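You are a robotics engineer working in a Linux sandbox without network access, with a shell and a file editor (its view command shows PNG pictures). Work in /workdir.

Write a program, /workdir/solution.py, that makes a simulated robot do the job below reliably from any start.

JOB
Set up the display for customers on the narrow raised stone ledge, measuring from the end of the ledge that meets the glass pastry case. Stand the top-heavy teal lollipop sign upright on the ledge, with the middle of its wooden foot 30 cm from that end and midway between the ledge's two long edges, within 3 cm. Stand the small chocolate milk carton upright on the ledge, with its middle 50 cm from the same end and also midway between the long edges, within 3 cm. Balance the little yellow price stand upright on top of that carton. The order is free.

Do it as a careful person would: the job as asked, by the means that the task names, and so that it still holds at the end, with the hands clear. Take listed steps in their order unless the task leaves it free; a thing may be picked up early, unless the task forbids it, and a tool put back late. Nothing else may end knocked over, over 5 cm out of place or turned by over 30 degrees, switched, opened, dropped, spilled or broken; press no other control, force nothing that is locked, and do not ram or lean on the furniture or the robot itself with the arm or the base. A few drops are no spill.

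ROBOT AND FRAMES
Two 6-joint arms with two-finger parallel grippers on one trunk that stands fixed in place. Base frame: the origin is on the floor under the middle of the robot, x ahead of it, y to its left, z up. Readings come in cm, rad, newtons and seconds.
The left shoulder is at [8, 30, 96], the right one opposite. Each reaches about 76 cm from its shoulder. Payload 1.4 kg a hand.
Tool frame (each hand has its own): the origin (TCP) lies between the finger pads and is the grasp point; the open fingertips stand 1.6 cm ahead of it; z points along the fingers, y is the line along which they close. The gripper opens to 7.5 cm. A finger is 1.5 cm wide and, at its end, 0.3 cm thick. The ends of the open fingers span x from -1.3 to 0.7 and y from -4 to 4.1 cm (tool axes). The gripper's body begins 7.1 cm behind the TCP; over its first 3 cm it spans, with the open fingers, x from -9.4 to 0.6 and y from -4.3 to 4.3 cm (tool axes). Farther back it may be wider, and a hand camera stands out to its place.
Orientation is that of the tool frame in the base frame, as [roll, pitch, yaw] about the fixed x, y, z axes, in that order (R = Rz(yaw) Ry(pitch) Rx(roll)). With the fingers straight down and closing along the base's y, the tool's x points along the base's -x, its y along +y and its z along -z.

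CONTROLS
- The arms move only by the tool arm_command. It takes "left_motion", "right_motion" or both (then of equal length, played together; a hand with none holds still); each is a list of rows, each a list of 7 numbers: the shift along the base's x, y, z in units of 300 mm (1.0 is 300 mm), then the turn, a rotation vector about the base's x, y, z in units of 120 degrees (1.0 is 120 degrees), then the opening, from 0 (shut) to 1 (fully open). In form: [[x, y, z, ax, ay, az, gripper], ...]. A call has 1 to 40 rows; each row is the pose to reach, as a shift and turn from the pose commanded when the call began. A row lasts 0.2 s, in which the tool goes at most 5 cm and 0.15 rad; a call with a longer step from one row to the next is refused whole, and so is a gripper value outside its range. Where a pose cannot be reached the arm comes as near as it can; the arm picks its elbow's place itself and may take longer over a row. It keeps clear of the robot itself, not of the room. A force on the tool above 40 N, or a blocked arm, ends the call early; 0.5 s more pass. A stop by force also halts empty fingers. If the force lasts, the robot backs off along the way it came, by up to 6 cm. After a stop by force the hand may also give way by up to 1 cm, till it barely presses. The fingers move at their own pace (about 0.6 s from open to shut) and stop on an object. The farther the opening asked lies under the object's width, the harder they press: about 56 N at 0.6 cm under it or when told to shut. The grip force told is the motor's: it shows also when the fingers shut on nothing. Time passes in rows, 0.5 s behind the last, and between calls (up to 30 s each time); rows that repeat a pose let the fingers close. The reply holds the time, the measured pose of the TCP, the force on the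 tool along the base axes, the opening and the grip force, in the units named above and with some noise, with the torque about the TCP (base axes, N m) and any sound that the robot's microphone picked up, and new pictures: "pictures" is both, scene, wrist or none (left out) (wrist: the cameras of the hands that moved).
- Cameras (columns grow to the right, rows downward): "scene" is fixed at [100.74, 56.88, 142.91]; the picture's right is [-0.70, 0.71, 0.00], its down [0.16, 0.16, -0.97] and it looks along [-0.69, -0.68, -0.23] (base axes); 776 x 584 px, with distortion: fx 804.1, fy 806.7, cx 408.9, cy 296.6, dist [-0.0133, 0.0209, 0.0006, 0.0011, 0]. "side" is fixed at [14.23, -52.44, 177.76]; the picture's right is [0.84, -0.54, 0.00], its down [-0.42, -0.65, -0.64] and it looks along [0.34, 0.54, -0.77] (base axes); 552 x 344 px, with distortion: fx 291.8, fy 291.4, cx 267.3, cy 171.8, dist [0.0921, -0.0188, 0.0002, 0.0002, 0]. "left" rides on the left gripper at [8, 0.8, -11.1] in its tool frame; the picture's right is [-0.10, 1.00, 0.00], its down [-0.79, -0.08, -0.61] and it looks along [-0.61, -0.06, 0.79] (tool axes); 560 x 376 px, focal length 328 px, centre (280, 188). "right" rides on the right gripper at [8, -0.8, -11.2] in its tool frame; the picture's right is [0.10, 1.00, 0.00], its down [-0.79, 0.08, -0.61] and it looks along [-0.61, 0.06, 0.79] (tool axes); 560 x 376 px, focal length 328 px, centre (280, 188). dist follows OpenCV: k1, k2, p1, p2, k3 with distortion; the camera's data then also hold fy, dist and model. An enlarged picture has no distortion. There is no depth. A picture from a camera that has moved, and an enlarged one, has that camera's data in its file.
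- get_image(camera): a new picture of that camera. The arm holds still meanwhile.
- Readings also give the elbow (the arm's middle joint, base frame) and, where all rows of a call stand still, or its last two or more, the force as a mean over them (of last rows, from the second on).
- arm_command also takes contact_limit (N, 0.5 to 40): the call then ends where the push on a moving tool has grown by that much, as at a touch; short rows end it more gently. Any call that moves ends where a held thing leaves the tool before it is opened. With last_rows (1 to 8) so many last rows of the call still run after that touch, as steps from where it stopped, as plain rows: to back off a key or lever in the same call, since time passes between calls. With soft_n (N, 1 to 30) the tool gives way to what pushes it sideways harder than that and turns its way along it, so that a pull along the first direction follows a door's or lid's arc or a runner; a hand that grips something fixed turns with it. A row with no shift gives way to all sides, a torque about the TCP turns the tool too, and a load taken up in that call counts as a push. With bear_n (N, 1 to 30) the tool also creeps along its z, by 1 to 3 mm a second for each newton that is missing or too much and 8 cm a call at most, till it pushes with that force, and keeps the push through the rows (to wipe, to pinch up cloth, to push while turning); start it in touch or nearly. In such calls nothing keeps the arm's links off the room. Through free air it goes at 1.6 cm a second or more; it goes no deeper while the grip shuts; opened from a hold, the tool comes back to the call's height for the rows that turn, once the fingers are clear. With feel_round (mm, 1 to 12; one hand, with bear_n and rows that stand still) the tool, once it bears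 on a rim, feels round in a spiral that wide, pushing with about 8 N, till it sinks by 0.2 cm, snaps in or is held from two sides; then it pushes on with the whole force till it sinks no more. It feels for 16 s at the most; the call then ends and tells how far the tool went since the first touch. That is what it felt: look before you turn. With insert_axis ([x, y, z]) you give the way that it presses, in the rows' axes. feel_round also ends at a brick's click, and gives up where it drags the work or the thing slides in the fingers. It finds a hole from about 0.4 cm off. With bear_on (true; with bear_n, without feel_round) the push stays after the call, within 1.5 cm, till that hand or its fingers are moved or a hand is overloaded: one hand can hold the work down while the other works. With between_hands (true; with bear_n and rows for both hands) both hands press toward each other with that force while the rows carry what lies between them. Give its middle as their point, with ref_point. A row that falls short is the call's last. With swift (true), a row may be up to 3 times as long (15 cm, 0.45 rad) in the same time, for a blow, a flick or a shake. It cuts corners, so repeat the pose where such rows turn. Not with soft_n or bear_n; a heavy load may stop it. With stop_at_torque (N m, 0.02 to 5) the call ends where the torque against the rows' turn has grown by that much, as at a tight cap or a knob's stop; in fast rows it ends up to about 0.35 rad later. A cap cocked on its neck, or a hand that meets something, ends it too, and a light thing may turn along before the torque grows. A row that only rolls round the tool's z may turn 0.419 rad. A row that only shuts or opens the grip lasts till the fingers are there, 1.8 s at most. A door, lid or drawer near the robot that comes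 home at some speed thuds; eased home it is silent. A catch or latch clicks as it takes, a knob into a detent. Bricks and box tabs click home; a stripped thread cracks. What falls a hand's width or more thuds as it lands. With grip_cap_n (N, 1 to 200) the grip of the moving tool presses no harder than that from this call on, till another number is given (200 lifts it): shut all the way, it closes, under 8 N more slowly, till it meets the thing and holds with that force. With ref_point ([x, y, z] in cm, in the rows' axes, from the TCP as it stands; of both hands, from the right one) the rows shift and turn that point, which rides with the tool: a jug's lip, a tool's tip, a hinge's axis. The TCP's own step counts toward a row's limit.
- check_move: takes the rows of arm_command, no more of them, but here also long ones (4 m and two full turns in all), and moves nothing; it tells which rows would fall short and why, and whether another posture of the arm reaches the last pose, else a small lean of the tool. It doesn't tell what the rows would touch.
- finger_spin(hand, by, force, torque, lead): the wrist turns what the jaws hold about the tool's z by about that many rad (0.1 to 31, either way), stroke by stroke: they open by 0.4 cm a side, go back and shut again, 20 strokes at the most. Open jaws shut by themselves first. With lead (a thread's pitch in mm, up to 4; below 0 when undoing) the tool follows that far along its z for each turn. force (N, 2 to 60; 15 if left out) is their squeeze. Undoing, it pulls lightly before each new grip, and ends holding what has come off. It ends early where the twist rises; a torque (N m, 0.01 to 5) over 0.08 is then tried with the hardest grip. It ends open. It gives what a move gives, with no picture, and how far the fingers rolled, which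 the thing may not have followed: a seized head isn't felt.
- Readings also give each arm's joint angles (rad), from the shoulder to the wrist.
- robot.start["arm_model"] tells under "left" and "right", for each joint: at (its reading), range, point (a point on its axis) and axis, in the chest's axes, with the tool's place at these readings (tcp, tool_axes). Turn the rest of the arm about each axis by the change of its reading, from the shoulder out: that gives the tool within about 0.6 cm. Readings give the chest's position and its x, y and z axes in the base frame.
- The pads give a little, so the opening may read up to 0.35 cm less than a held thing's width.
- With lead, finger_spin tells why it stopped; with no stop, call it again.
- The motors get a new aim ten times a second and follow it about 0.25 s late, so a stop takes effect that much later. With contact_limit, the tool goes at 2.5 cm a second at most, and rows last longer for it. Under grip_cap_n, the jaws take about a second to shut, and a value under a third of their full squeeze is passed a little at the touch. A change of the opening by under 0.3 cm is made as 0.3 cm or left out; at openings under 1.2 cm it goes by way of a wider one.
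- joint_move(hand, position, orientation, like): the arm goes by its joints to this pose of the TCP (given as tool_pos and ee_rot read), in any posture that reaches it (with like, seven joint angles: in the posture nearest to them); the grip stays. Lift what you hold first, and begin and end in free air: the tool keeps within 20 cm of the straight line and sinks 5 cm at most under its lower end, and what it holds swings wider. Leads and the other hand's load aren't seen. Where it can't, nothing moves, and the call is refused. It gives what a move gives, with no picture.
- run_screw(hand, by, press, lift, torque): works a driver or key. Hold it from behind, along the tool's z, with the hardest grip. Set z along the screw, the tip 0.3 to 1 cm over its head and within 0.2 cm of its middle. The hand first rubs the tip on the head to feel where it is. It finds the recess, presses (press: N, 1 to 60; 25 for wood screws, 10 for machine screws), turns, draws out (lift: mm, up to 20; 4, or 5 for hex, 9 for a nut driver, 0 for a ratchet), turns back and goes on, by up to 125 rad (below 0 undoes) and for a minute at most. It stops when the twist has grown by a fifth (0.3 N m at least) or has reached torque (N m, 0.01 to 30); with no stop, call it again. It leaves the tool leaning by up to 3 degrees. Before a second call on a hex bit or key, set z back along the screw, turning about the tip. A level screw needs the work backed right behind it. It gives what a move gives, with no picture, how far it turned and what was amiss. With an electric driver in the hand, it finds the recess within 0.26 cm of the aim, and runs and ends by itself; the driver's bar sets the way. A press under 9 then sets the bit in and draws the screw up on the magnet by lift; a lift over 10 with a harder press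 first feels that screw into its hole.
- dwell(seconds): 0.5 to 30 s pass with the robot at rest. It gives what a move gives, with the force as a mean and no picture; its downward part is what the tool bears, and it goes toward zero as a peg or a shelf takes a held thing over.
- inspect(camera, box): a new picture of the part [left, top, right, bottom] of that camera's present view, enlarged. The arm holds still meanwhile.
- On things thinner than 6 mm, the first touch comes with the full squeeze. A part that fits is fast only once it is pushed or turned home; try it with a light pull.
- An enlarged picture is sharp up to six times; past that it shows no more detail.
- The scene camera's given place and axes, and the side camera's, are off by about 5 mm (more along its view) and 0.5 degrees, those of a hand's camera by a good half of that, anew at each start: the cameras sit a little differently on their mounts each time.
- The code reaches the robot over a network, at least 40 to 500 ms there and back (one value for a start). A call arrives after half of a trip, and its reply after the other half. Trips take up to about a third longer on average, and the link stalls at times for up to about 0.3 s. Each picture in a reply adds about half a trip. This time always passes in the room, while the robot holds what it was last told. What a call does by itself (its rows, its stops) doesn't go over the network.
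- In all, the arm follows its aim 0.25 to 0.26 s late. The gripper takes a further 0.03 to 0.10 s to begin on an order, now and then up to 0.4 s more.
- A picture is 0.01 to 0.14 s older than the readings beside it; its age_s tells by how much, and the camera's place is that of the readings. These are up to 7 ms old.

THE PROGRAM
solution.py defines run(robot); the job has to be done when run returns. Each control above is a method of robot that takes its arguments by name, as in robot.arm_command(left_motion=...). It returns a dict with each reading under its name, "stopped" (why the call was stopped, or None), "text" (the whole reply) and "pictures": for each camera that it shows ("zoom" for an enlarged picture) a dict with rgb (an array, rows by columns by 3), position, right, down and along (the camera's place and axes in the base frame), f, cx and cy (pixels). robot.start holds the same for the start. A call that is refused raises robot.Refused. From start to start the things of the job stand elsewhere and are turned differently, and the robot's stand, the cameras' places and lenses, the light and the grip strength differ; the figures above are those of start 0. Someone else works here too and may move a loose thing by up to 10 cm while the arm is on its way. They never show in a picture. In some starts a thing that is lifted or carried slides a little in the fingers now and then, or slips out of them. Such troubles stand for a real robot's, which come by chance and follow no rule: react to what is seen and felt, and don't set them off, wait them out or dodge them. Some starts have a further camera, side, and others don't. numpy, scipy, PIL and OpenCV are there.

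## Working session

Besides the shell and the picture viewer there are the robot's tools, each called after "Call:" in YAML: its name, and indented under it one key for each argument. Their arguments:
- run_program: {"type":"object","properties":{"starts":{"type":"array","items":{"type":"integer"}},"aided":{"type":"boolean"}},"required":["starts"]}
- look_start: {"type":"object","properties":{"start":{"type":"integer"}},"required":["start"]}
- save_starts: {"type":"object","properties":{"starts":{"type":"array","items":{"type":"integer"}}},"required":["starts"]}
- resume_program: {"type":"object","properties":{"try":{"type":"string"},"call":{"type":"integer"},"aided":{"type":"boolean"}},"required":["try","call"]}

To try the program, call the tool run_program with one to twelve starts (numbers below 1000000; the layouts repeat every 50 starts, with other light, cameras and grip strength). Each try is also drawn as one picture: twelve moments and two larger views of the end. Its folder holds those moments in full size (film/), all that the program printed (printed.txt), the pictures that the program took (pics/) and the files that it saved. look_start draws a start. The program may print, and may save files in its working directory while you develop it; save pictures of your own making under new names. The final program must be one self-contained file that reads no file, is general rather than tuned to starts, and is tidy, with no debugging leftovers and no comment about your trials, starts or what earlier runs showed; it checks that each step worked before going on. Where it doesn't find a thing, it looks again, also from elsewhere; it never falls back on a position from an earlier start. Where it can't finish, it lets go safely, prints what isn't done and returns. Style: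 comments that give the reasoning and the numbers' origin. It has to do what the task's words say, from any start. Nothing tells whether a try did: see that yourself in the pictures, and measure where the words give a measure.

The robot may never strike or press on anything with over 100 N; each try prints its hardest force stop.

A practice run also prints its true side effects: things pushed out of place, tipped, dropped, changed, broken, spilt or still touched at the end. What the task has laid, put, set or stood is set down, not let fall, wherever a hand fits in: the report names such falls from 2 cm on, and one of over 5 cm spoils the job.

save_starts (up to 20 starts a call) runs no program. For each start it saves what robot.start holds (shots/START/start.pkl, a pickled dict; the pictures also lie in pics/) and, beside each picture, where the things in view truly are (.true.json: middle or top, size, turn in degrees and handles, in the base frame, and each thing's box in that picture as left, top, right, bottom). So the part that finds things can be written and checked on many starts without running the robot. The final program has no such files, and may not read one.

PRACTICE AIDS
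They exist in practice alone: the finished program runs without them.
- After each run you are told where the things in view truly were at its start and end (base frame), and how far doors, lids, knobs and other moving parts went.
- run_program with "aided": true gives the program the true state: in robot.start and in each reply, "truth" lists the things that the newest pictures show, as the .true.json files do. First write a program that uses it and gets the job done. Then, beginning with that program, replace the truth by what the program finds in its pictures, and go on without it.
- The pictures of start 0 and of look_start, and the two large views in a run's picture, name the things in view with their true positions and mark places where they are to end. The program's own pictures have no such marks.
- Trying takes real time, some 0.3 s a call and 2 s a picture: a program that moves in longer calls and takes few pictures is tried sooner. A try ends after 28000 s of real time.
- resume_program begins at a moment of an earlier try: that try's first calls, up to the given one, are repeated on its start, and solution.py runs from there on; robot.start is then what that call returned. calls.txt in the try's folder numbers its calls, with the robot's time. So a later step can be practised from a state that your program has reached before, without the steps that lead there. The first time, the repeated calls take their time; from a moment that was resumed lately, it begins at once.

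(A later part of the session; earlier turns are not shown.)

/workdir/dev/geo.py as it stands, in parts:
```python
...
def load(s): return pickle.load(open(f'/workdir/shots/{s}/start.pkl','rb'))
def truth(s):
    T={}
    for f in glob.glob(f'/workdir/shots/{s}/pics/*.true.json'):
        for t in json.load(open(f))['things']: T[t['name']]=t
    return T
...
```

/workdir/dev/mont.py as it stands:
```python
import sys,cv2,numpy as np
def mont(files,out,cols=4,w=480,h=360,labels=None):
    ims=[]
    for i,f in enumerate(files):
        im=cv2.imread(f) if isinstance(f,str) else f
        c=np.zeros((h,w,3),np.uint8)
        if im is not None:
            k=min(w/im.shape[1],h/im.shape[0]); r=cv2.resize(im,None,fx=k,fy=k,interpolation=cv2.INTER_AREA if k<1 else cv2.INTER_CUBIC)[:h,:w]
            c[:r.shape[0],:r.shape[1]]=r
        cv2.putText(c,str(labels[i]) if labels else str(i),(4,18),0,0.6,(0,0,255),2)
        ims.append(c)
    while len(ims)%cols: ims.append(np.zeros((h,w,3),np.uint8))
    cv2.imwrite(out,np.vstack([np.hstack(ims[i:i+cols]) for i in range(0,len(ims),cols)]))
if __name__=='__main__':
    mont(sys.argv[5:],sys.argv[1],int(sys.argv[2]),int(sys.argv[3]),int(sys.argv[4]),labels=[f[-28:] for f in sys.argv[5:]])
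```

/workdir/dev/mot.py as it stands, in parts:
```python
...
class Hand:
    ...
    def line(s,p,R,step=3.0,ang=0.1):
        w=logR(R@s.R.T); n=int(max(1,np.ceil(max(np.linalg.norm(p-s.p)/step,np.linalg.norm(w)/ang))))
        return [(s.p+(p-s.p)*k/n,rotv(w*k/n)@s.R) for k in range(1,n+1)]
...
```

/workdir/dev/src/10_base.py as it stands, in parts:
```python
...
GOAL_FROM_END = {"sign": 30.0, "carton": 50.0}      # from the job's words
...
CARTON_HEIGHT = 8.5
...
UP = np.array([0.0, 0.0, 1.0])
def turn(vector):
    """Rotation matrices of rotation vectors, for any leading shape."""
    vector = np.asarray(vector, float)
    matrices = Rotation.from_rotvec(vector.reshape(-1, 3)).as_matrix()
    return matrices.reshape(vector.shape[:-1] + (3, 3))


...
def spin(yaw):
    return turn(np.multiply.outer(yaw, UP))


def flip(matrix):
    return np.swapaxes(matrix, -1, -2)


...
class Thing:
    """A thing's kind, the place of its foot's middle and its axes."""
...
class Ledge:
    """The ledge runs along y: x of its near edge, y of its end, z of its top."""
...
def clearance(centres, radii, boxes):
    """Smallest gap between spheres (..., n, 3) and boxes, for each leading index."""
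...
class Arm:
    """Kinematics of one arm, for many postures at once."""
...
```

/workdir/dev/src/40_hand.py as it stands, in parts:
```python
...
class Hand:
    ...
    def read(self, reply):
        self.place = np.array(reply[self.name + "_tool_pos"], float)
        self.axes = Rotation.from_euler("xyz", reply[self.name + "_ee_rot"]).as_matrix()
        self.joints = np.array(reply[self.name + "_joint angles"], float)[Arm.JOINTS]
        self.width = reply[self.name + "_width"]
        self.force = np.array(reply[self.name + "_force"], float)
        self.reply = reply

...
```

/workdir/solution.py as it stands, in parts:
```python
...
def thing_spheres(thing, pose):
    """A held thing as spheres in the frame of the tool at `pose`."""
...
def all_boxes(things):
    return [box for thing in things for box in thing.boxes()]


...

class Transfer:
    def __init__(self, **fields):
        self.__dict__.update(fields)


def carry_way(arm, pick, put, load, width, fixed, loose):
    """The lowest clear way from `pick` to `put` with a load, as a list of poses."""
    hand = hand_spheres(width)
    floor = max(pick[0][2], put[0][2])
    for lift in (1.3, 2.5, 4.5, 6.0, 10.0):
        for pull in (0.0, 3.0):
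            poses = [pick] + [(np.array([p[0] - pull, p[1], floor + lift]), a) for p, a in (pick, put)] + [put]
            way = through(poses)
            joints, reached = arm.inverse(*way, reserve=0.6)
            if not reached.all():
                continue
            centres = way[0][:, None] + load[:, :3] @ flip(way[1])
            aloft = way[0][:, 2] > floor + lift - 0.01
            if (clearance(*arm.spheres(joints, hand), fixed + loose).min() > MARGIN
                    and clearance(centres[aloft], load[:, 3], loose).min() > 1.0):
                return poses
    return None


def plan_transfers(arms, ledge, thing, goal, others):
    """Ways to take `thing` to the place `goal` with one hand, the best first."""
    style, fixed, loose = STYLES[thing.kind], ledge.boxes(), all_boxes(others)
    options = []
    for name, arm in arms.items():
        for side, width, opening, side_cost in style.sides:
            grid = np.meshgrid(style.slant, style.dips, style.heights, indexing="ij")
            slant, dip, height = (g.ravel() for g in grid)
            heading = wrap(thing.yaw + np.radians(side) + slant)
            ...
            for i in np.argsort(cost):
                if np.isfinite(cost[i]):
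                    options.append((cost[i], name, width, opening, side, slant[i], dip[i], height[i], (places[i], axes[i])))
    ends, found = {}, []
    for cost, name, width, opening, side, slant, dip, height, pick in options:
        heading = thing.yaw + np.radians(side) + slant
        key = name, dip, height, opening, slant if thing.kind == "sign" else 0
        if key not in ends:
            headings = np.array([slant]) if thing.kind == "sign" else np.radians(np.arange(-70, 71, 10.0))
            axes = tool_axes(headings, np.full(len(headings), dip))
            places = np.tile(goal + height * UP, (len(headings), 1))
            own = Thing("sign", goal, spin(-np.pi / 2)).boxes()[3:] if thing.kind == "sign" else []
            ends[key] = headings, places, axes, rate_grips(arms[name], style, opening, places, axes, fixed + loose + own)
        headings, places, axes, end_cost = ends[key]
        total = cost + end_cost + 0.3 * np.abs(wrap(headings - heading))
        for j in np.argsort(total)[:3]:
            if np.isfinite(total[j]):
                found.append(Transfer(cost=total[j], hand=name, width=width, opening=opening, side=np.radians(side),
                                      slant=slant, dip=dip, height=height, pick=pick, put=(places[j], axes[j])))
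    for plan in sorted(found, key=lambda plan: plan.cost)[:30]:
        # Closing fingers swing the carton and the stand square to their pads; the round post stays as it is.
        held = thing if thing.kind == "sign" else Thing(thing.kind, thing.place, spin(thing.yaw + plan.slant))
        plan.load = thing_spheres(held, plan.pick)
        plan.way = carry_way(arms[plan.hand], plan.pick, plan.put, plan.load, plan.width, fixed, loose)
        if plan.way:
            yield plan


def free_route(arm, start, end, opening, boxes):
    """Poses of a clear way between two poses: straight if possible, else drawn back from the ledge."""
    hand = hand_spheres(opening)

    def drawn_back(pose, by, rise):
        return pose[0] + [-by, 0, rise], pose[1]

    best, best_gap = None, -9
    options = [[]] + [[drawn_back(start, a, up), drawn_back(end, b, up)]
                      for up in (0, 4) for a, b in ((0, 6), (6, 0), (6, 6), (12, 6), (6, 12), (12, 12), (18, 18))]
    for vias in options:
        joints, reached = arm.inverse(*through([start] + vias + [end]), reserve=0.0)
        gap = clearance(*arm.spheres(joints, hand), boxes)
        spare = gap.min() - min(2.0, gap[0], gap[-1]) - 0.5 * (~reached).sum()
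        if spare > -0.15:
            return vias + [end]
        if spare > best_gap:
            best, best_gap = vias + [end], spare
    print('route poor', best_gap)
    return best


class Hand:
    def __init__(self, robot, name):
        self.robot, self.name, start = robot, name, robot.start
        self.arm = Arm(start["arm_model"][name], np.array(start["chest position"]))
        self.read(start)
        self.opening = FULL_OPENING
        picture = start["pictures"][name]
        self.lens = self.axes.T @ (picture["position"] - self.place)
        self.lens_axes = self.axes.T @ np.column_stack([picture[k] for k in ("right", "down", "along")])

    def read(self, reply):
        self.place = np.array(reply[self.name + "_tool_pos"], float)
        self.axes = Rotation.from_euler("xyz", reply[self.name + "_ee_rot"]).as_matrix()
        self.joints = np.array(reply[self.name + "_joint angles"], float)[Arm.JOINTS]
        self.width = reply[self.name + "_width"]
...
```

View /workdir/dev/m1.png

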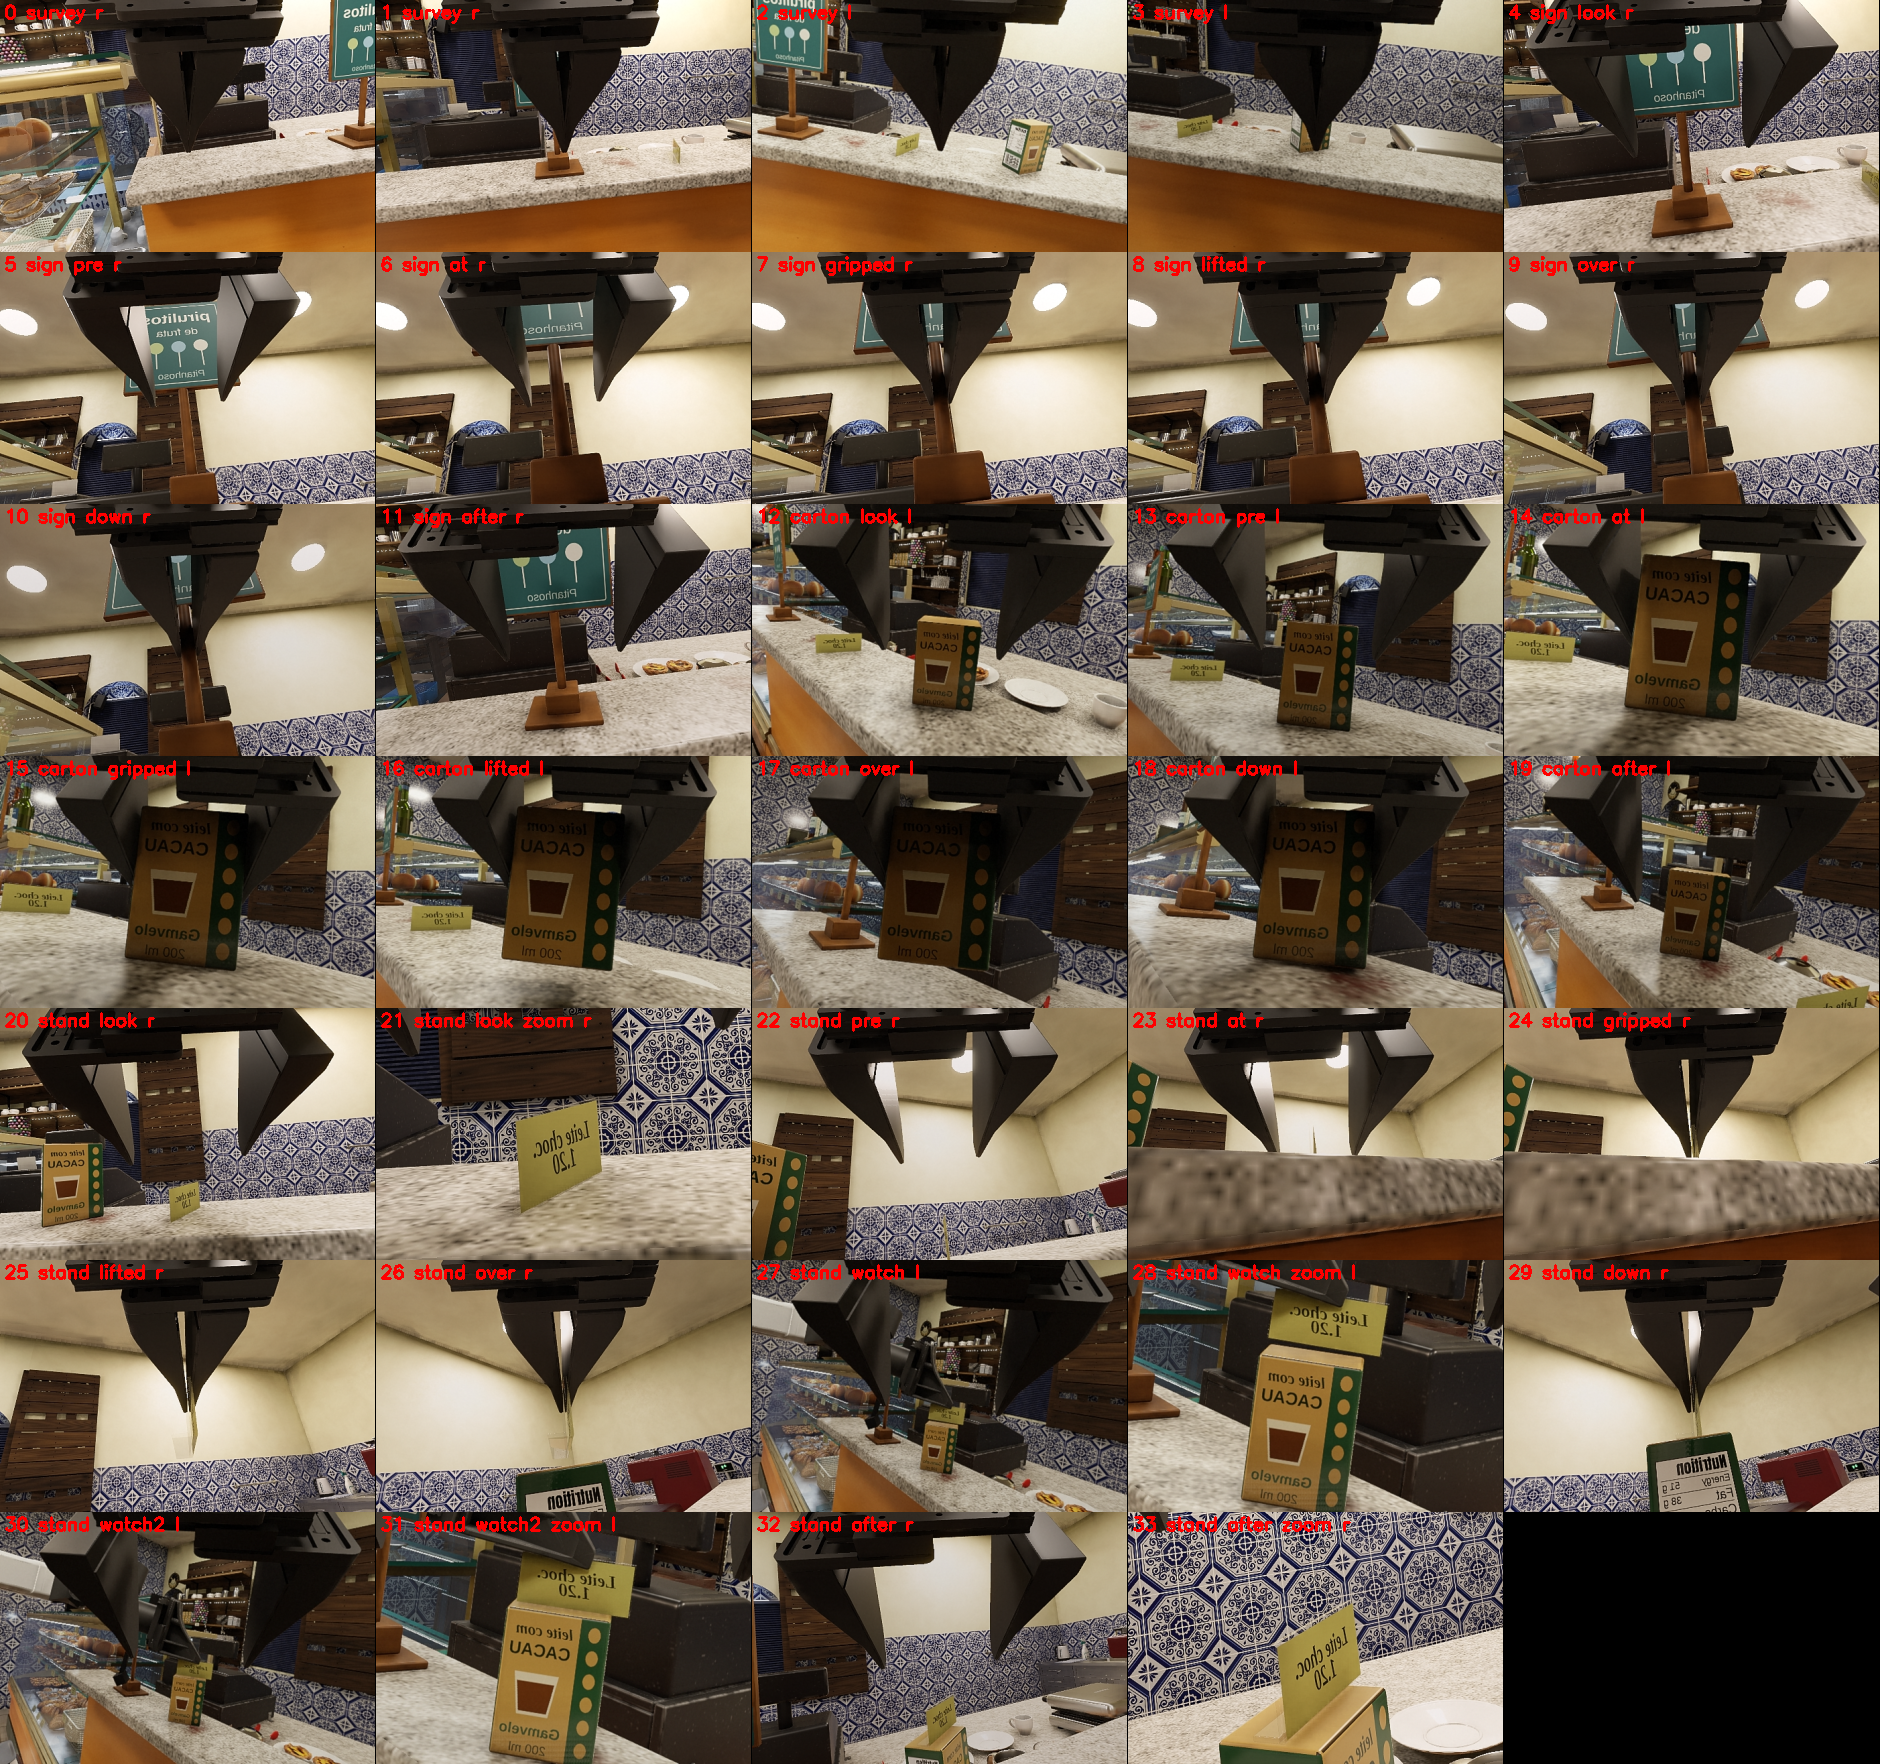

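```bash
cd /workdir/dev; cat > a.py <<'E'
import pickle,cv2,numpy as np
from mont import mont
L=pickle.load(open('../runs/005_start4/log.pkl','rb'))
def c(i,u0,v0,u1,v1,g=1,o=0): return np.clip((L[i]['pic']['rgb'][v0:v1,u0:u1][::-1,:,::-1].astype(float)-o)*g,0,255).astype(np.uint8)
mont([c(25,220,70,350,200,2.5,150),c(26,220,70,350,200,2.5,150),c(29,220,70,350,200),c(33,180,0,400,240),c(23,220,120,350,250),c(21,190,50,360,260)],'m1.png',3,560,560)
E
python3 a.py
```

```text
(no output)
```

View /workdir/dev/m1.png

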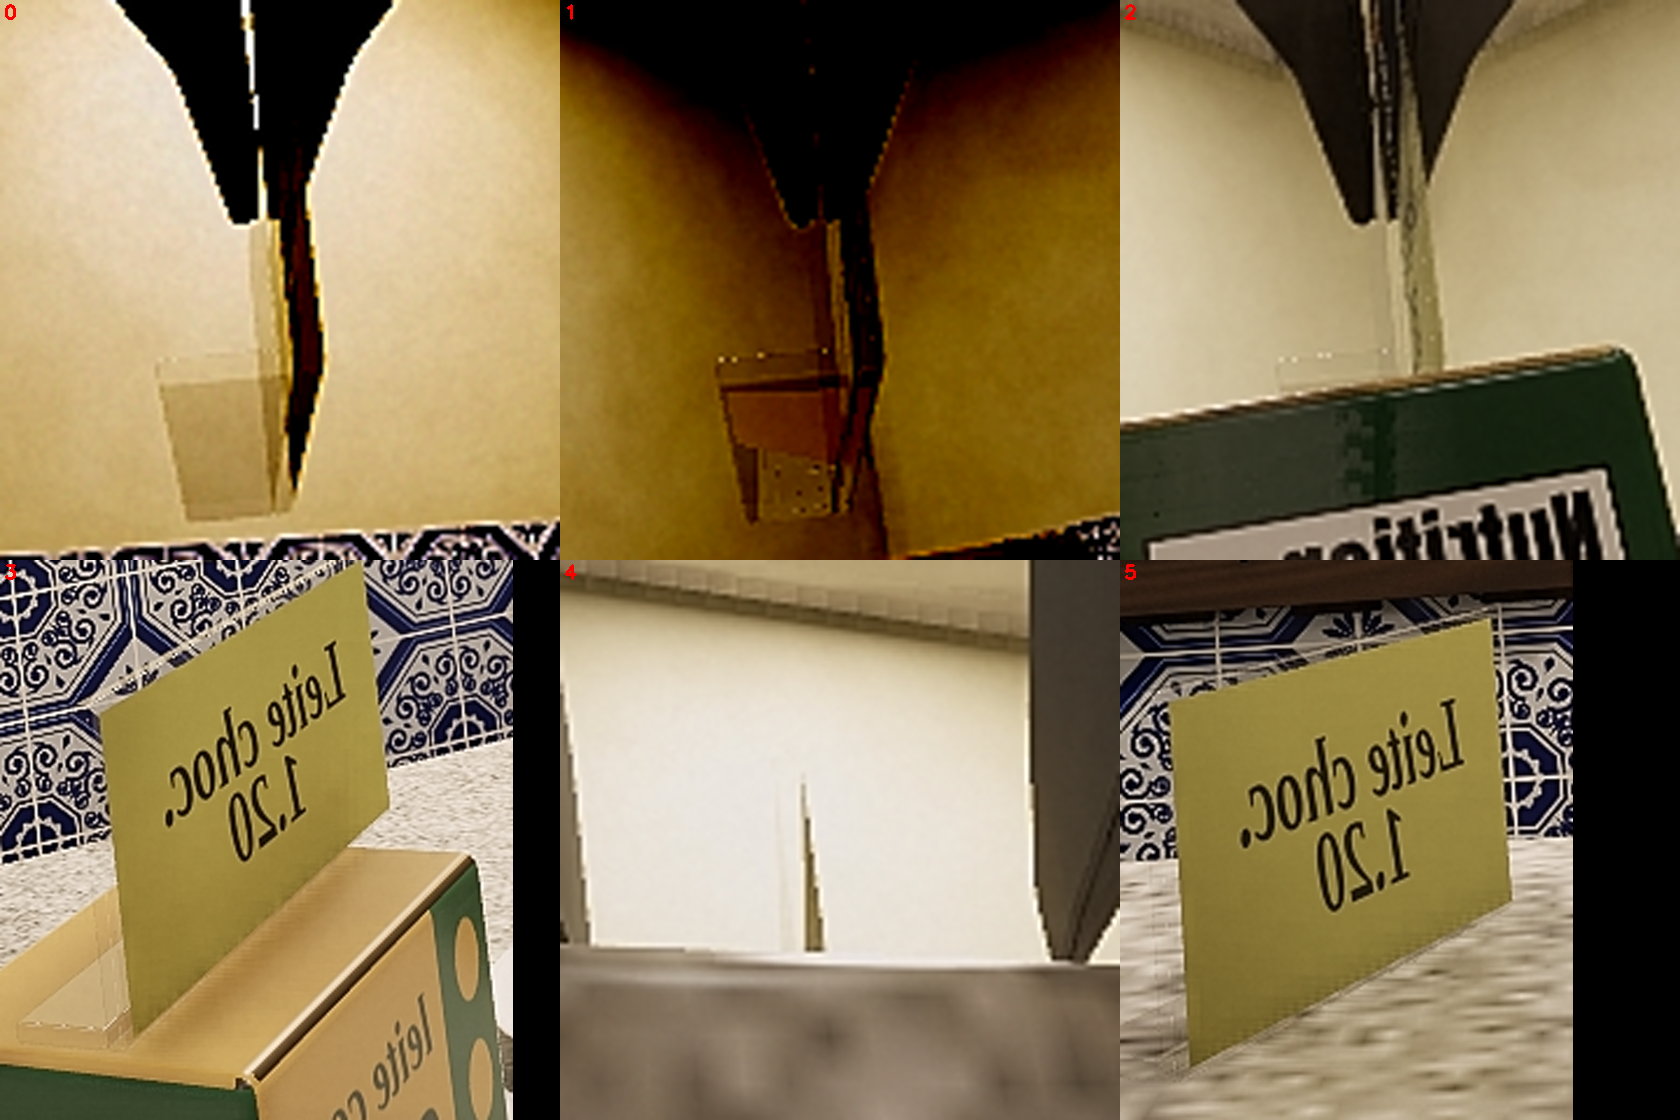

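```bash
cd /workdir/dev; cat > src/20_see.py <<'E'


# ----------------------------------------------------------------------------
# Seeing
# ----------------------------------------------------------------------------
class View:
    """A hand camera's picture with the camera's place and axes (columns right, down, along)."""

    def __init__(self, picture, place, axes, hand_outline):
        self.rgb = np.ascontiguousarray(picture["rgb"], dtype=np.uint8)
        self.focal, self.centre = picture["f"], np.array([picture["cx"], picture["cy"]]) - 0.5
        self.place, self.axes = place, axes
        self.free = np.ones(self.rgb.shape[:2], np.uint8)
        for points in hand_outline:     # in the camera's frame
            self.cover(points)

    def cover(self, points):
        hull = cv2.convexHull(np.round(self.pixels(points)).astype(np.int32))
        cv2.fillConvexPoly(self.free, hull, 0)
        cv2.polylines(self.free, [hull], True, 0, int(self.focal / 50))

    def pixels(self, local):
        return self.focal * local[..., :2] / np.maximum(local[..., 2:], 1.0) + self.centre

    def project(self, points):
        return self.pixels((points - self.place) @ self.axes)

    def rays(self, pixels):
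        """Directions in the camera's frame."""
        return np.concatenate([(pixels - self.centre) / self.focal, np.ones(pixels.shape[:-1] + (1,))], -1)


def hand_outline(opening):
    """Convex pieces of the hand that its own camera sees, in the tool frame."""
    pieces = [np.array([[x, y, z] for x in (0.6, -9.4) for y in (-4.3, 4.3) for z in (-6.2, -7.5)])]
    for side in (-1, 1):
        finger = np.array([[0.7, 0, 1.6], [0.7, 0.3, 1.6], [-1.3, 0, 1.6], [-1.3, 0.3, 1.6], [0.6, 0, -7.2], [0.6, 2.3, -5.0],
                           [0.6, 2.8, -6.3], [0.6, 2.6, -7.4], [-9.4, 0, -5.8], [-9.4, 2.6, -6.2]])
        pieces.append((finger + [0, opening / 2, 0]) * [1, side, 1])
    return pieces


def sample(image, pixels):
    """Values of a float picture at pixels of any leading shape; zero outside."""
    flat = pixels.reshape(-1, 2).astype(np.float32)
    padded = np.zeros((-(-len(flat) // 1024) * 1024, 2), np.float32)
    padded[:len(flat)] = np.clip(flat, -9, 9999)
    values = cv2.remap(image, padded.reshape(-1, 1024, 2), None, cv2.INTER_LINEAR)
    return values.reshape((-1,) + image.shape[2:])[:len(flat)].reshape(pixels.shape[:-1] + image.shape[2:])


def straight_edges(view):
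    """Normals (camera frame) of the planes through long straight edges, with their directions' spread."""
    grey = cv2.cvtColor(view.rgb, cv2.COLOR_RGB2GRAY)
    blue = cv2.GaussianBlur(view.rgb.astype(np.float32), (0, 0), 0.8) + 8
    tint = np.clip(128 + 70 * np.log(blue[..., 0] / blue[..., 2]), 0, 255).astype(np.uint8)
    found = [cv2.createLineSegmentDetector().detect(image)[0] for image in (grey, tint)]
    ends = np.concatenate([lines.reshape(-1, 2, 2) for lines in found if lines is not None] + [np.zeros((0, 2, 2))])
    length = np.linalg.norm(ends[:, 1] - ends[:, 0], axis=1)
    ends, length = ends[length > 18], length[length > 18]
    along = ends[:, :1] + (ends[:, 1:] - ends[:, :1]) * np.linspace(0.1, 0.9, 5)[:, None]
    free = sample(view.free.astype(np.float32), along).min(1) > 0.99
    rays = view.rays(ends[free])
    normals = np.cross(rays[:, 0], rays[:, 1])
    middles = rays.mean(1)
    unit = lambda v: v / np.linalg.norm(v, axis=-1, keepdims=True)
    return unit(normals), unit(middles), 0.002 + 0.25 / length[free], ends[free]


def level_by_edges(view, spread):
    normals, middles, sigma, ends = straight_edges(view)
    normals, middles = normals @ view.axes.T, middles @ view.axes.T
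    weight = np.linalg.inv(spread)

    def misfit(correction):
        n, m = normals @ flip(turn(correction)), middles @ flip(turn(correction))
        return n, n / np.sqrt(np.maximum(1 - m ** 2, 0.1))

    seeds = np.random.default_rng(0).multivariate_normal(np.zeros(3), 1.5 * spread, 1500)
    off = np.abs(misfit(seeds)[1]).min(-1)
    votes = (np.minimum(0.012 / sigma, 3) * np.exp(-0.5 * (off / np.hypot(sigma, 0.012)) ** 2)).sum(1)
    correction = seeds[np.argmax(votes - 0.5 * np.einsum("ni,ij,nj->n", seeds, weight, seeds))]
    for slack in (0.012, 0.008, 0.004, 0.002, 0, 0):
        n, off = misfit(correction)
        axis = np.abs(off).argmin(1)
        rows = np.arange(len(axis))
        width = np.hypot(sigma, slack)
        trust = 1 / (1 + (off[rows, axis] / width / 2) ** 2) ** 2 / width ** 2
        jac = np.cross(n, np.eye(3)[axis])
        normal = (jac.T * trust) @ jac + weight
        correction = correction - np.linalg.solve(normal, (jac.T * trust) @ n[rows, axis] + weight @ correction)
    view.dbg = ends, axis, trust * width ** 2
    return correction, np.linalg.inv(normal)
E
cat > lib.py <<'E'
import pickle,sys,glob,time
from geo import load,truth
from mont import mont
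for f in ('10_base','20_see'): exec(open(f'/workdir/dev/src/{f}.py').read())
np.set_printoptions(suppress=True,linewidth=200,precision=2)
def rawview(e):
    p=e['pic']; A=np.column_stack([p[k] for k in('right','down','along')]); A=Rotation.from_matrix(A).as_matrix(); pos=np.array(p['position'])
    return View(p,pos,A,[(e['place']+P@e['axes'].T-pos)@A for P in hand_outline(e['width'])])
E
cat > a.py <<'E'
from lib import *
L=pickle.load(open(sys.argv[1]+'/log.pkl','rb')); ims=[];lb=[]
for h in('right','left'):
  for i,e in enumerate(L):
    if 'zoom' in e['tag'] or e['hand']!=h: continue
    v=rawview(e); c,C=level_by_edges(v,np.eye(3)*0.05**2)
    print(f"{i:2d} {h[0]} {e['tag']:15s} tool",np.degrees(e['axes'].T@c).round(1),'sd',np.degrees(np.sqrt(np.diag(e['axes'].T@C@e['axes']))).round(1),e['joints'].round(1))
    im=v.rgb.copy(); im[v.free==0]//=2; im[v.free==0,2]+=60
    for s,a,t in zip(*v.dbg): cv2.line(im,*[tuple(x) for x in s.astype(int)],[(255,0,0),(0,255,0),(0,128,255)][a] if t>.4 else (255,0,255),2 if t>.4 else 1)
    if i in(0,1,2,3,4,5,12,13,20,25,27,32): ims.append(im[::-1,:,::-1]); lb.append(i)
mont(ims,'m1.png',4,470,316,lb)
E
python3 a.py ../runs/005_start4
```

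```text
 0 r survey          tool [ 1.9 -1.1 -2.4] sd [0.1 0.1 0.1] [-0.8 -0.   1.1  1.5  1.1 -0.7]
 1 r survey          tool [ 0.2 -3.2 -0.8] sd [0.2 0.2 0.2] [ 0.6 -0.2  1.3  1.4  1.9  0.5]
 4 r sign look       tool [ 0.9 -2.7 -0.8] sd [0.1 0.2 0.1] [0.4 0.2 1.  1.3 1.8 0.3]
 5 r sign pre        tool [ 1.2 -2.4 -0.2] sd [0.2 0.1 0.1] [ 0.5 -0.3  2.2 -0.2  2.1  0.1]
 6 r sign at         tool [ 1.2 -2.5 -0.3] sd [0.2 0.1 0.1] [ 0.4 -0.1  2.  -0.2  2.   0.1]
 7 r sign gripped    tool [ 1.2 -2.4 -0.3] sd [0.2 0.1 0.1] [ 0.4 -0.1  2.  -0.2  2.   0.1]
 8 r sign lifted     tool [ 1.7 -2.5 -0.1] sd [0.2 0.1 0.1] [ 0.4 -0.1  2.  -0.2  2.   0.1]
 9 r sign over       tool [ 1.6 -2.5 -0.7] sd [0.2 0.1 0.1] [ 0.  -0.2  2.1 -0.2  1.6  0. ]
10 r sign down       tool [ 1.8 -2.7 -0.6] sd [0.2 0.1 0.1] [ 0.  -0.2  2.1 -0.3  1.6  0. ]
11 r sign after      tool [ 1.2 -2.7 -1.4] sd [0.2 0.2 0.1] [0.  0.  1.2 1.2 1.6 0. ]
20 r stand look      tool [-0.1 -2.6 -0. ] sd [0.3 0.1 0.2] [1.  0.7 0.6 1.3 2.4 0.8]
22 r stand pre       tool [ 1.2 -2.4 -1. ] sd [0.2 0.2 0.2] [ 0.8  0.1  1.7 -0.   1.9  0.1]
23 r stand at        tool [ 1.2 -2.1 -0.8] sd [0.2 0.1 0.2] [ 0.7  0.3  1.7 -0.1  1.9  0.1]
24 r stand gripped   tool [ 1.  -2.6 -1.1] sd [0.2 0.1 0.1] [ 0.7  0.3  1.7 -0.2  1.9  0.1]
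25 r stand lifted    tool [ 1.2 -2.2 -0.9] sd [0.2 0.2 0.2] [0.7 0.3 1.2 0.2 1.9 0.1]
26 r stand over      tool [ 1.5 -1.5 -2.4] sd [0.2 0.1 0.1] [ 0.3  0.1  1.5  0.3  1.  -0.2]
29 r stand down      tool [ 1.5 -1.6 -2.4] sd [0.2 0.1 0.1] [ 0.3  0.1  1.6  0.2  1.  -0.2]
32 r stand after     tool [ 0.9 -2.2 -1.3] sd [0.3 0.2 0.2] [0.5 0.2 0.9 1.1 1.7 0.1]
 2 l survey          tool [-2.7  0.2  4.2] sd [0.2 0.2 0.2] [ 0.9 -0.   1.2  1.5  2.1  0.8]
 3 l survey          tool [-1.4  1.2  2.9] sd [0.3 0.3 0.2] [ 0.2 -0.3  1.4  1.4  1.7  0.1]
12 l carton look     tool [0.3 2.3 1.5] sd [0.1 0.2 0.1] [-0.1  0.2  1.   1.3  1.1 -0.6]
13 l carton pre      tool [0.1 1.6 1. ] sd [0.2 0.1 0.1] [-0.2  0.   1.5  0.8  0.9 -0.5]
14 l carton at       tool [-0.9  2.   0.8] sd [0.4 0.1 0.2] [-0.   0.2  1.5  0.6  1.  -0.4]
15 l carton gripped  tool [-1.8  2.6  0.1] sd [0.3 0.1 0.2] [-0.   0.2  1.5  0.6  1.  -0.4]
16 l carton lifted   tool [-0.3  2.3  1.5] sd [0.3 0.1 0.2] [-0.1  0.1  1.4  0.8  1.  -0.4]
17 l carton over     tool [-0.9  3.   3.8] sd [0.2 0.1 0.1] [0.8 0.6 0.6 0.8 1.6 0. ]
18 l carton down     tool [-1.5  2.7  3.3] sd [0.3 0.1 0.2] [0.7 0.6 0.9 0.6 1.6 0. ]
19 l carton after    tool [-1.4  2.5  3.4] sd [0.1 0.1 0.1] [0.7 0.5 0.7 1.1 1.6 0. ]
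27 l stand watch     tool [-1.5  2.4  3.1] sd [0.1 0.1 0.1] [ 0.6 -0.2  1.3  1.1  1.5 -0.1]
30 l stand watch2    tool [-1.5  2.4  3.1] sd [0.1 0.1 0.1] [ 0.6 -0.2  1.3  1.1  1.5 -0.1]
```

View /workdir/dev/m1.png

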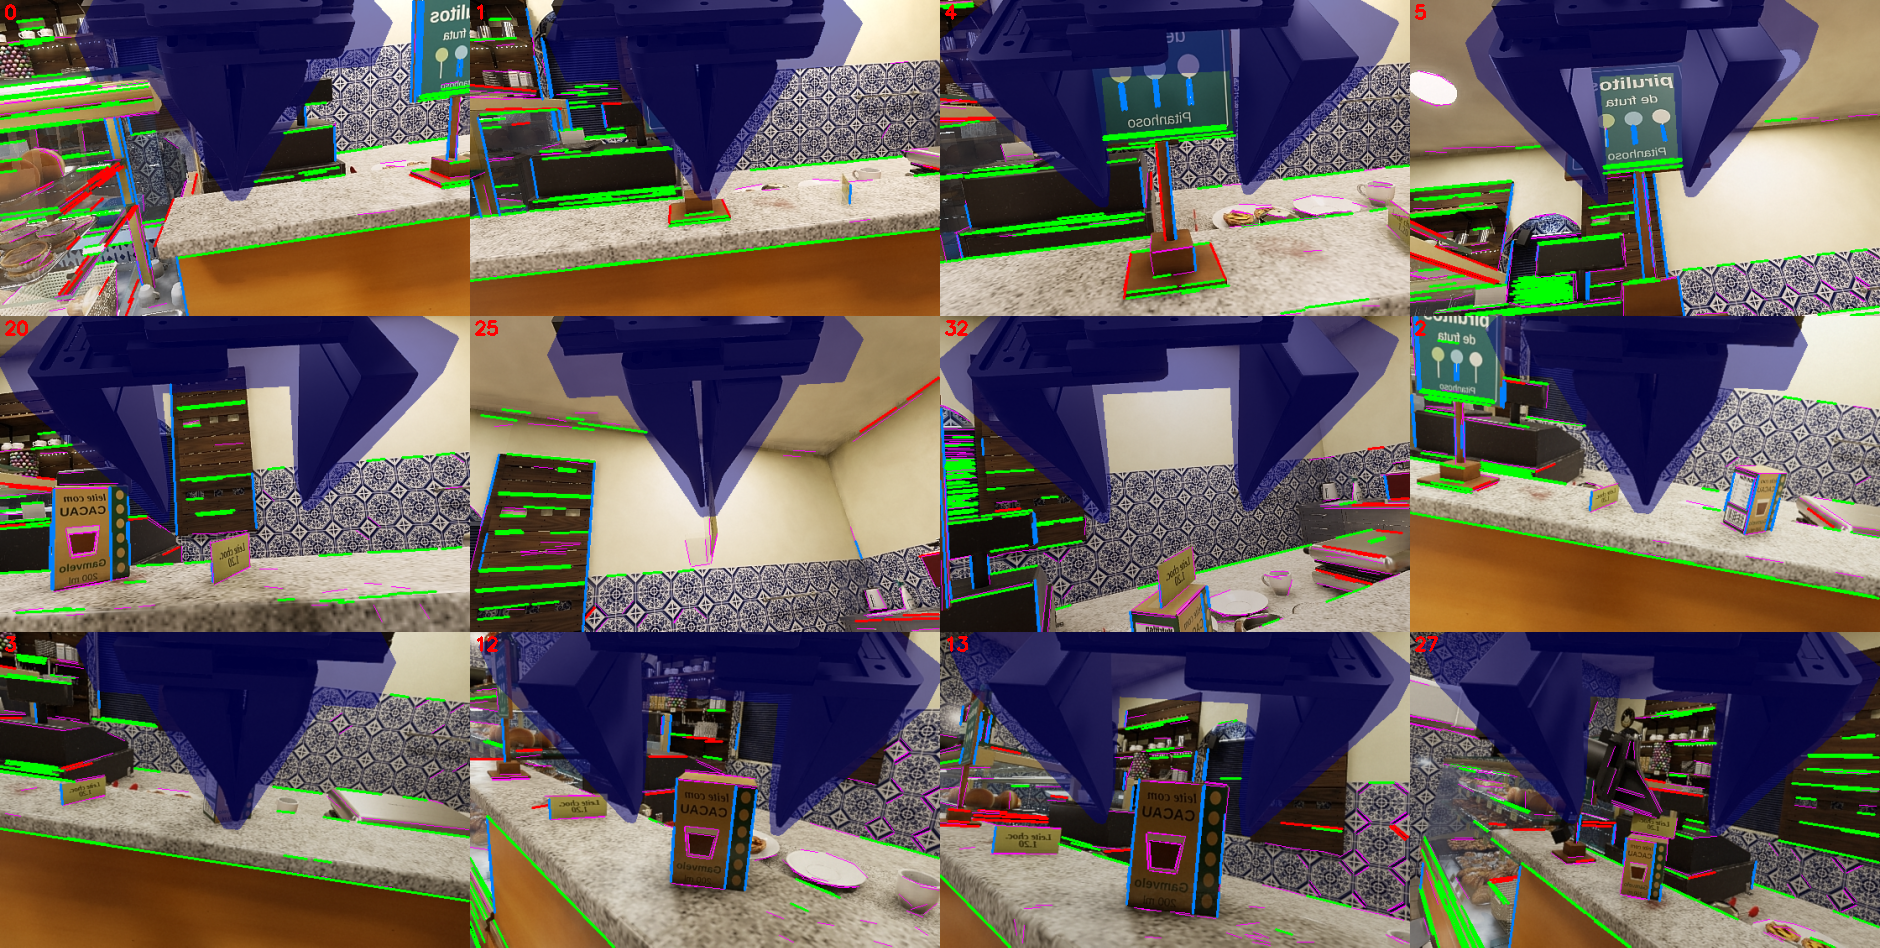

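```bash
cd /workdir/dev/src; python3 - <<'E'
import re
s=open('30_plan.py').read()
s=s.replace("for lift in (1.3, 2.5, 4.5, 6.0, 10.0):","for lift in (2.0, 3.5, 5.2, 7.0, 10.5):")
s=s.replace("loose).min() > 1.0):","loose).min() > 1.8):")
s=s.replace("def plan_transfers(arms, ledge, thing, goal, others):","def plan_transfer(arms, ledge, thing, goal, others, put_headings=np.radians(np.arange(-70, 71, 10.0))):")
s=s.replace("if thing.kind == \"sign\" else np.radians(np.arange(-70, 71, 10.0))","if thing.kind == \"sign\" else put_headings")
s=s.replace("""        if plan.way:
            yield plan
""","""        if plan.way:
            plan.kind, plan.goal = thing.kind, goal
            plan.result = Thing(thing.kind, goal, plan.put[1] @ plan.pick[1].T @ held.axes)
            return plan
    return None


def goal_of(kind, ledge, things):
    return things["carton"].place + CARTON_HEIGHT * UP if kind == "stand" else ledge.spot(GOAL_FROM_END[kind])


def crowds(thing, others):
    \"\"\"Whether a thing would stand within 1.5 cm of another.\"\"\"
    spheres = thing_spheres(thing, (np.zeros(3), np.eye(3)))
    return clearance(spheres[:, :3], spheres[:, 3], all_boxes(others)) < 1.5


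def next_transfer(arms, ledge, things, todo):
    \"\"\"The next move: the first open step if it and the one after go well, else one that makes them easier.\"\"\"
    steps = todo[:1] if todo[0] == "sign" else todo

    def others(state, kind):
        return [thing for name, thing in state.items() if name != kind]

    def outlook(state):
        state, total, first = dict(state), 0.0, None
        for kind in steps:
            plan = plan_transfer(arms, ledge, state[kind], goal_of(kind, ledge, state), others(state, kind))
            if plan is None or (kind != "stand" and crowds(plan.result, others(state, kind))):
                return total + (40 if first else 80), first
            total, first, state[kind] = total + max(0, plan.cost - 3.5), first or plan, plan.result
        return total, first

    best_cost, best = outlook(things)
    for kind in reversed(todo):
        here = things[kind].place * [1, 1, 0] + ledge.top * UP
        spots = [ledge.spot(GOAL_FROM_END["carton"] + along) + [across, 0, 0]
                 for along in (12, 16, 21, 27, 34, 41, -9) for across in (0, -2.5)]
        for spot in sorted(spots + [here], key=lambda spot: np.linalg.norm(spot - here)):
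            for heading in np.radians([-30, 30, 0] if kind == "stand" else [0]):
                if best_cost < 1.5 or (best and best.kind == kind and best_cost < 4.0 and best.aside):
                    return best
                aside = plan_transfer(arms, ledge, things[kind], spot, others(things, kind), heading + np.radians([-10.0, 0, 10]))
                if aside is None or crowds(aside.result, others(things, kind)):
                    continue
                cost = 1.0 + max(0, aside.cost - 3.5) / 2 + outlook({**things, kind: aside.result})[0]
                if cost < best_cost:
                    best_cost, best, aside.aside = cost, aside, True
    return best
""")
s=s.replace("class Transfer:\n","class Transfer:\n    aside = False\n\n")
open('30_plan.py','w').write(s)
E
cd ..; cat > tplan.py <<'E'
import sys,time
from geo import load,truth
exec(open('src/10_base.py').read()); exec(open('src/30_plan.py').read())
d=load(0); arms={h:Arm(d['arm_model'][h],np.array(d['chest position'])) for h in('left','right')}
N={'sign':'lollipop sign','carton':'chocolate milk carton','stand':'price stand'}
def hd(P): return np.degrees(np.arctan2(P[1][1,2],P[1][0,2]))
for s in range(20):
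    T=truth(s); l=T["customers' ledge"]['top']; L=Ledge(l[0]-7,l[1]-95,104.5)
    W={k:Thing(k,T[n]['centre'][:2]+[104.5],spin(np.radians(T[n]['yaw']))) for k,n in N.items()}
    out=f'{s:2d} '; t0=time.time(); todo=list(N)
    for it in range(7):
        if not todo: break
        p=next_transfer(arms,L,W,todo)
        if p is None: out+='NONE'; break
        out+=f'| {p.kind[:2]}{"*" if p.aside else ""} {p.hand[0]} c{p.cost:.1f} '+(f'w{p.width:.0f} sl{np.degrees(p.slant):.0f} d{np.degrees(p.dip):.0f} az{hd(p.pick):.0f}>{hd(p.put):.0f} up{p.way[1][0][2]-p.pick[0][2]:.0f} ' if p.kind!='sign' else '')
        W[p.kind]=p.result
        if not p.aside: todo.remove(p.kind)
    print(out,round(time.time()-t0,1))
E
python3 tplan.py
```

```text
 0 | si r c3.4 | st* l c5.6 w0 sl20 d37 az-68>-40 up2 | ca l c0.3 w4 sl0 d31 az-67>-40 up5 | st l c0.8 w0 sl0 d14 az-40>-40 up10  2.5
 1 | si* r c6.0 | si r c3.4 | ca l c0.1 w4 sl0 d24 az8>0 up5 | st l c0.9 w0 sl-10 d14 az11>0 up10  9.1
 2 | si r c3.4 | ca r c0.1 w4 sl0 d17 az38>40 up5 | st r c0.7 w0 sl0 d14 az-1>40 up10  1.1
 3 | si r c3.4 | st* l c6.0 w0 sl10 d14 az15>-40 up10 | ca r c0.0 w4 sl0 d31 az53>50 up2 | st l c1.2 w0 sl10 d14 az-30>-30 up10  4.6
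 4 | si r c3.4 | ca l c1.5 w6 sl0 d31 az-36>-40 up5 | st r c0.7 w0 sl0 d14 az22>50 up10  0.8
 5 | si r c3.4 | st* l c3.8 w0 sl10 d37 az-66>-40 up2 | ca l c0.0 w4 sl0 d31 az-44>-40 up5 | st l c1.9 w0 sl10 d26 az-30>-40 up10  1.7
 6 | si r c3.4 | ca l c1.6 w6 sl0 d24 az-17>-20 up5 | st l c0.9 w0 sl0 d14 az3>-10 up10  0.9
 7 | si r c3.4 | st* l c3.7 w0 sl10 d37 az-59>-40 up2 | ca l c0.1 w4 sl0 d31 az-54>-50 up5 | st l c2.4 w0 sl20 d20 az-20>-50 up10  1.9
 8 | si r c3.4 | ca l c0.2 w4 sl0 d17 az10>-10 up5 | st l c0.8 w0 sl0 d14 az-41>-40 up10  0.8
 9 | si r c3.4 | ca l c0.0 w4 sl0 d31 az-3>0 up5 | st l c0.7 w0 sl0 d14 az-31>0 up10  0.8
10 | si r c3.4 | ca l c0.3 w4 sl0 d17 az33>-10 up5 | st l c0.9 w0 sl0 d14 az-10>-30 up10  1.0
11 | si r c3.4 | ca l c1.5 w6 sl0 d31 az-30>-30 up5 | st r c0.6 w0 sl0 d14 az42>50 up10  0.8
12 | si r c3.4 | st* l c5.0 w0 sl-30 d20 az43>-20 up2 | ca l c0.3 w4 sl0 d24 az28>-10 up5 | st l c0.6 w0 sl0 d14 az-20>-10 up10  2.1
13 | si r c3.4 | ca l c0.1 w4 sl0 d24 az-18>-20 up5 | st r c0.8 w0 sl0 d14 az29>-10 up10  0.8
14 | si r c3.4 | ca l c0.5 w4 sl0 d24 az37>-40 up5 | st l c3.6 w0 sl30 d14 az-29>-40 up10  0.9
15 | si r c3.4 | ca l c0.1 w4 sl0 d31 az14>-10 up5 | st r c2.1 w0 sl-20 d14 az35>-10 up10  1.0
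16 | si r c3.4 | ca l c1.2 w4 sl0 d24 az-49>-40 up5 | st l c0.6 w0 sl0 d14 az-27>-40 up10  0.8
17 | si r c3.4 | ca l c0.0 w4 sl0 d31 az-8>-10 up5 | st l c1.0 w0 sl-10 d14 az28>-10 up10  0.8
18 | si r c3.4 | st* l c1.3 w0 sl-10 d14 az9>-20 up2 | ca l c1.6 w6 sl0 d24 az-9>-10 up5 | st l c0.8 w0 sl0 d14 az-20>-20 up10  3.6
19 | si r c3.4 | ca l c0.1 w4 sl0 d24 az-15>-10 up5 | st l c0.5 w0 sl0 d14 az-5>-10 up10  0.8
```

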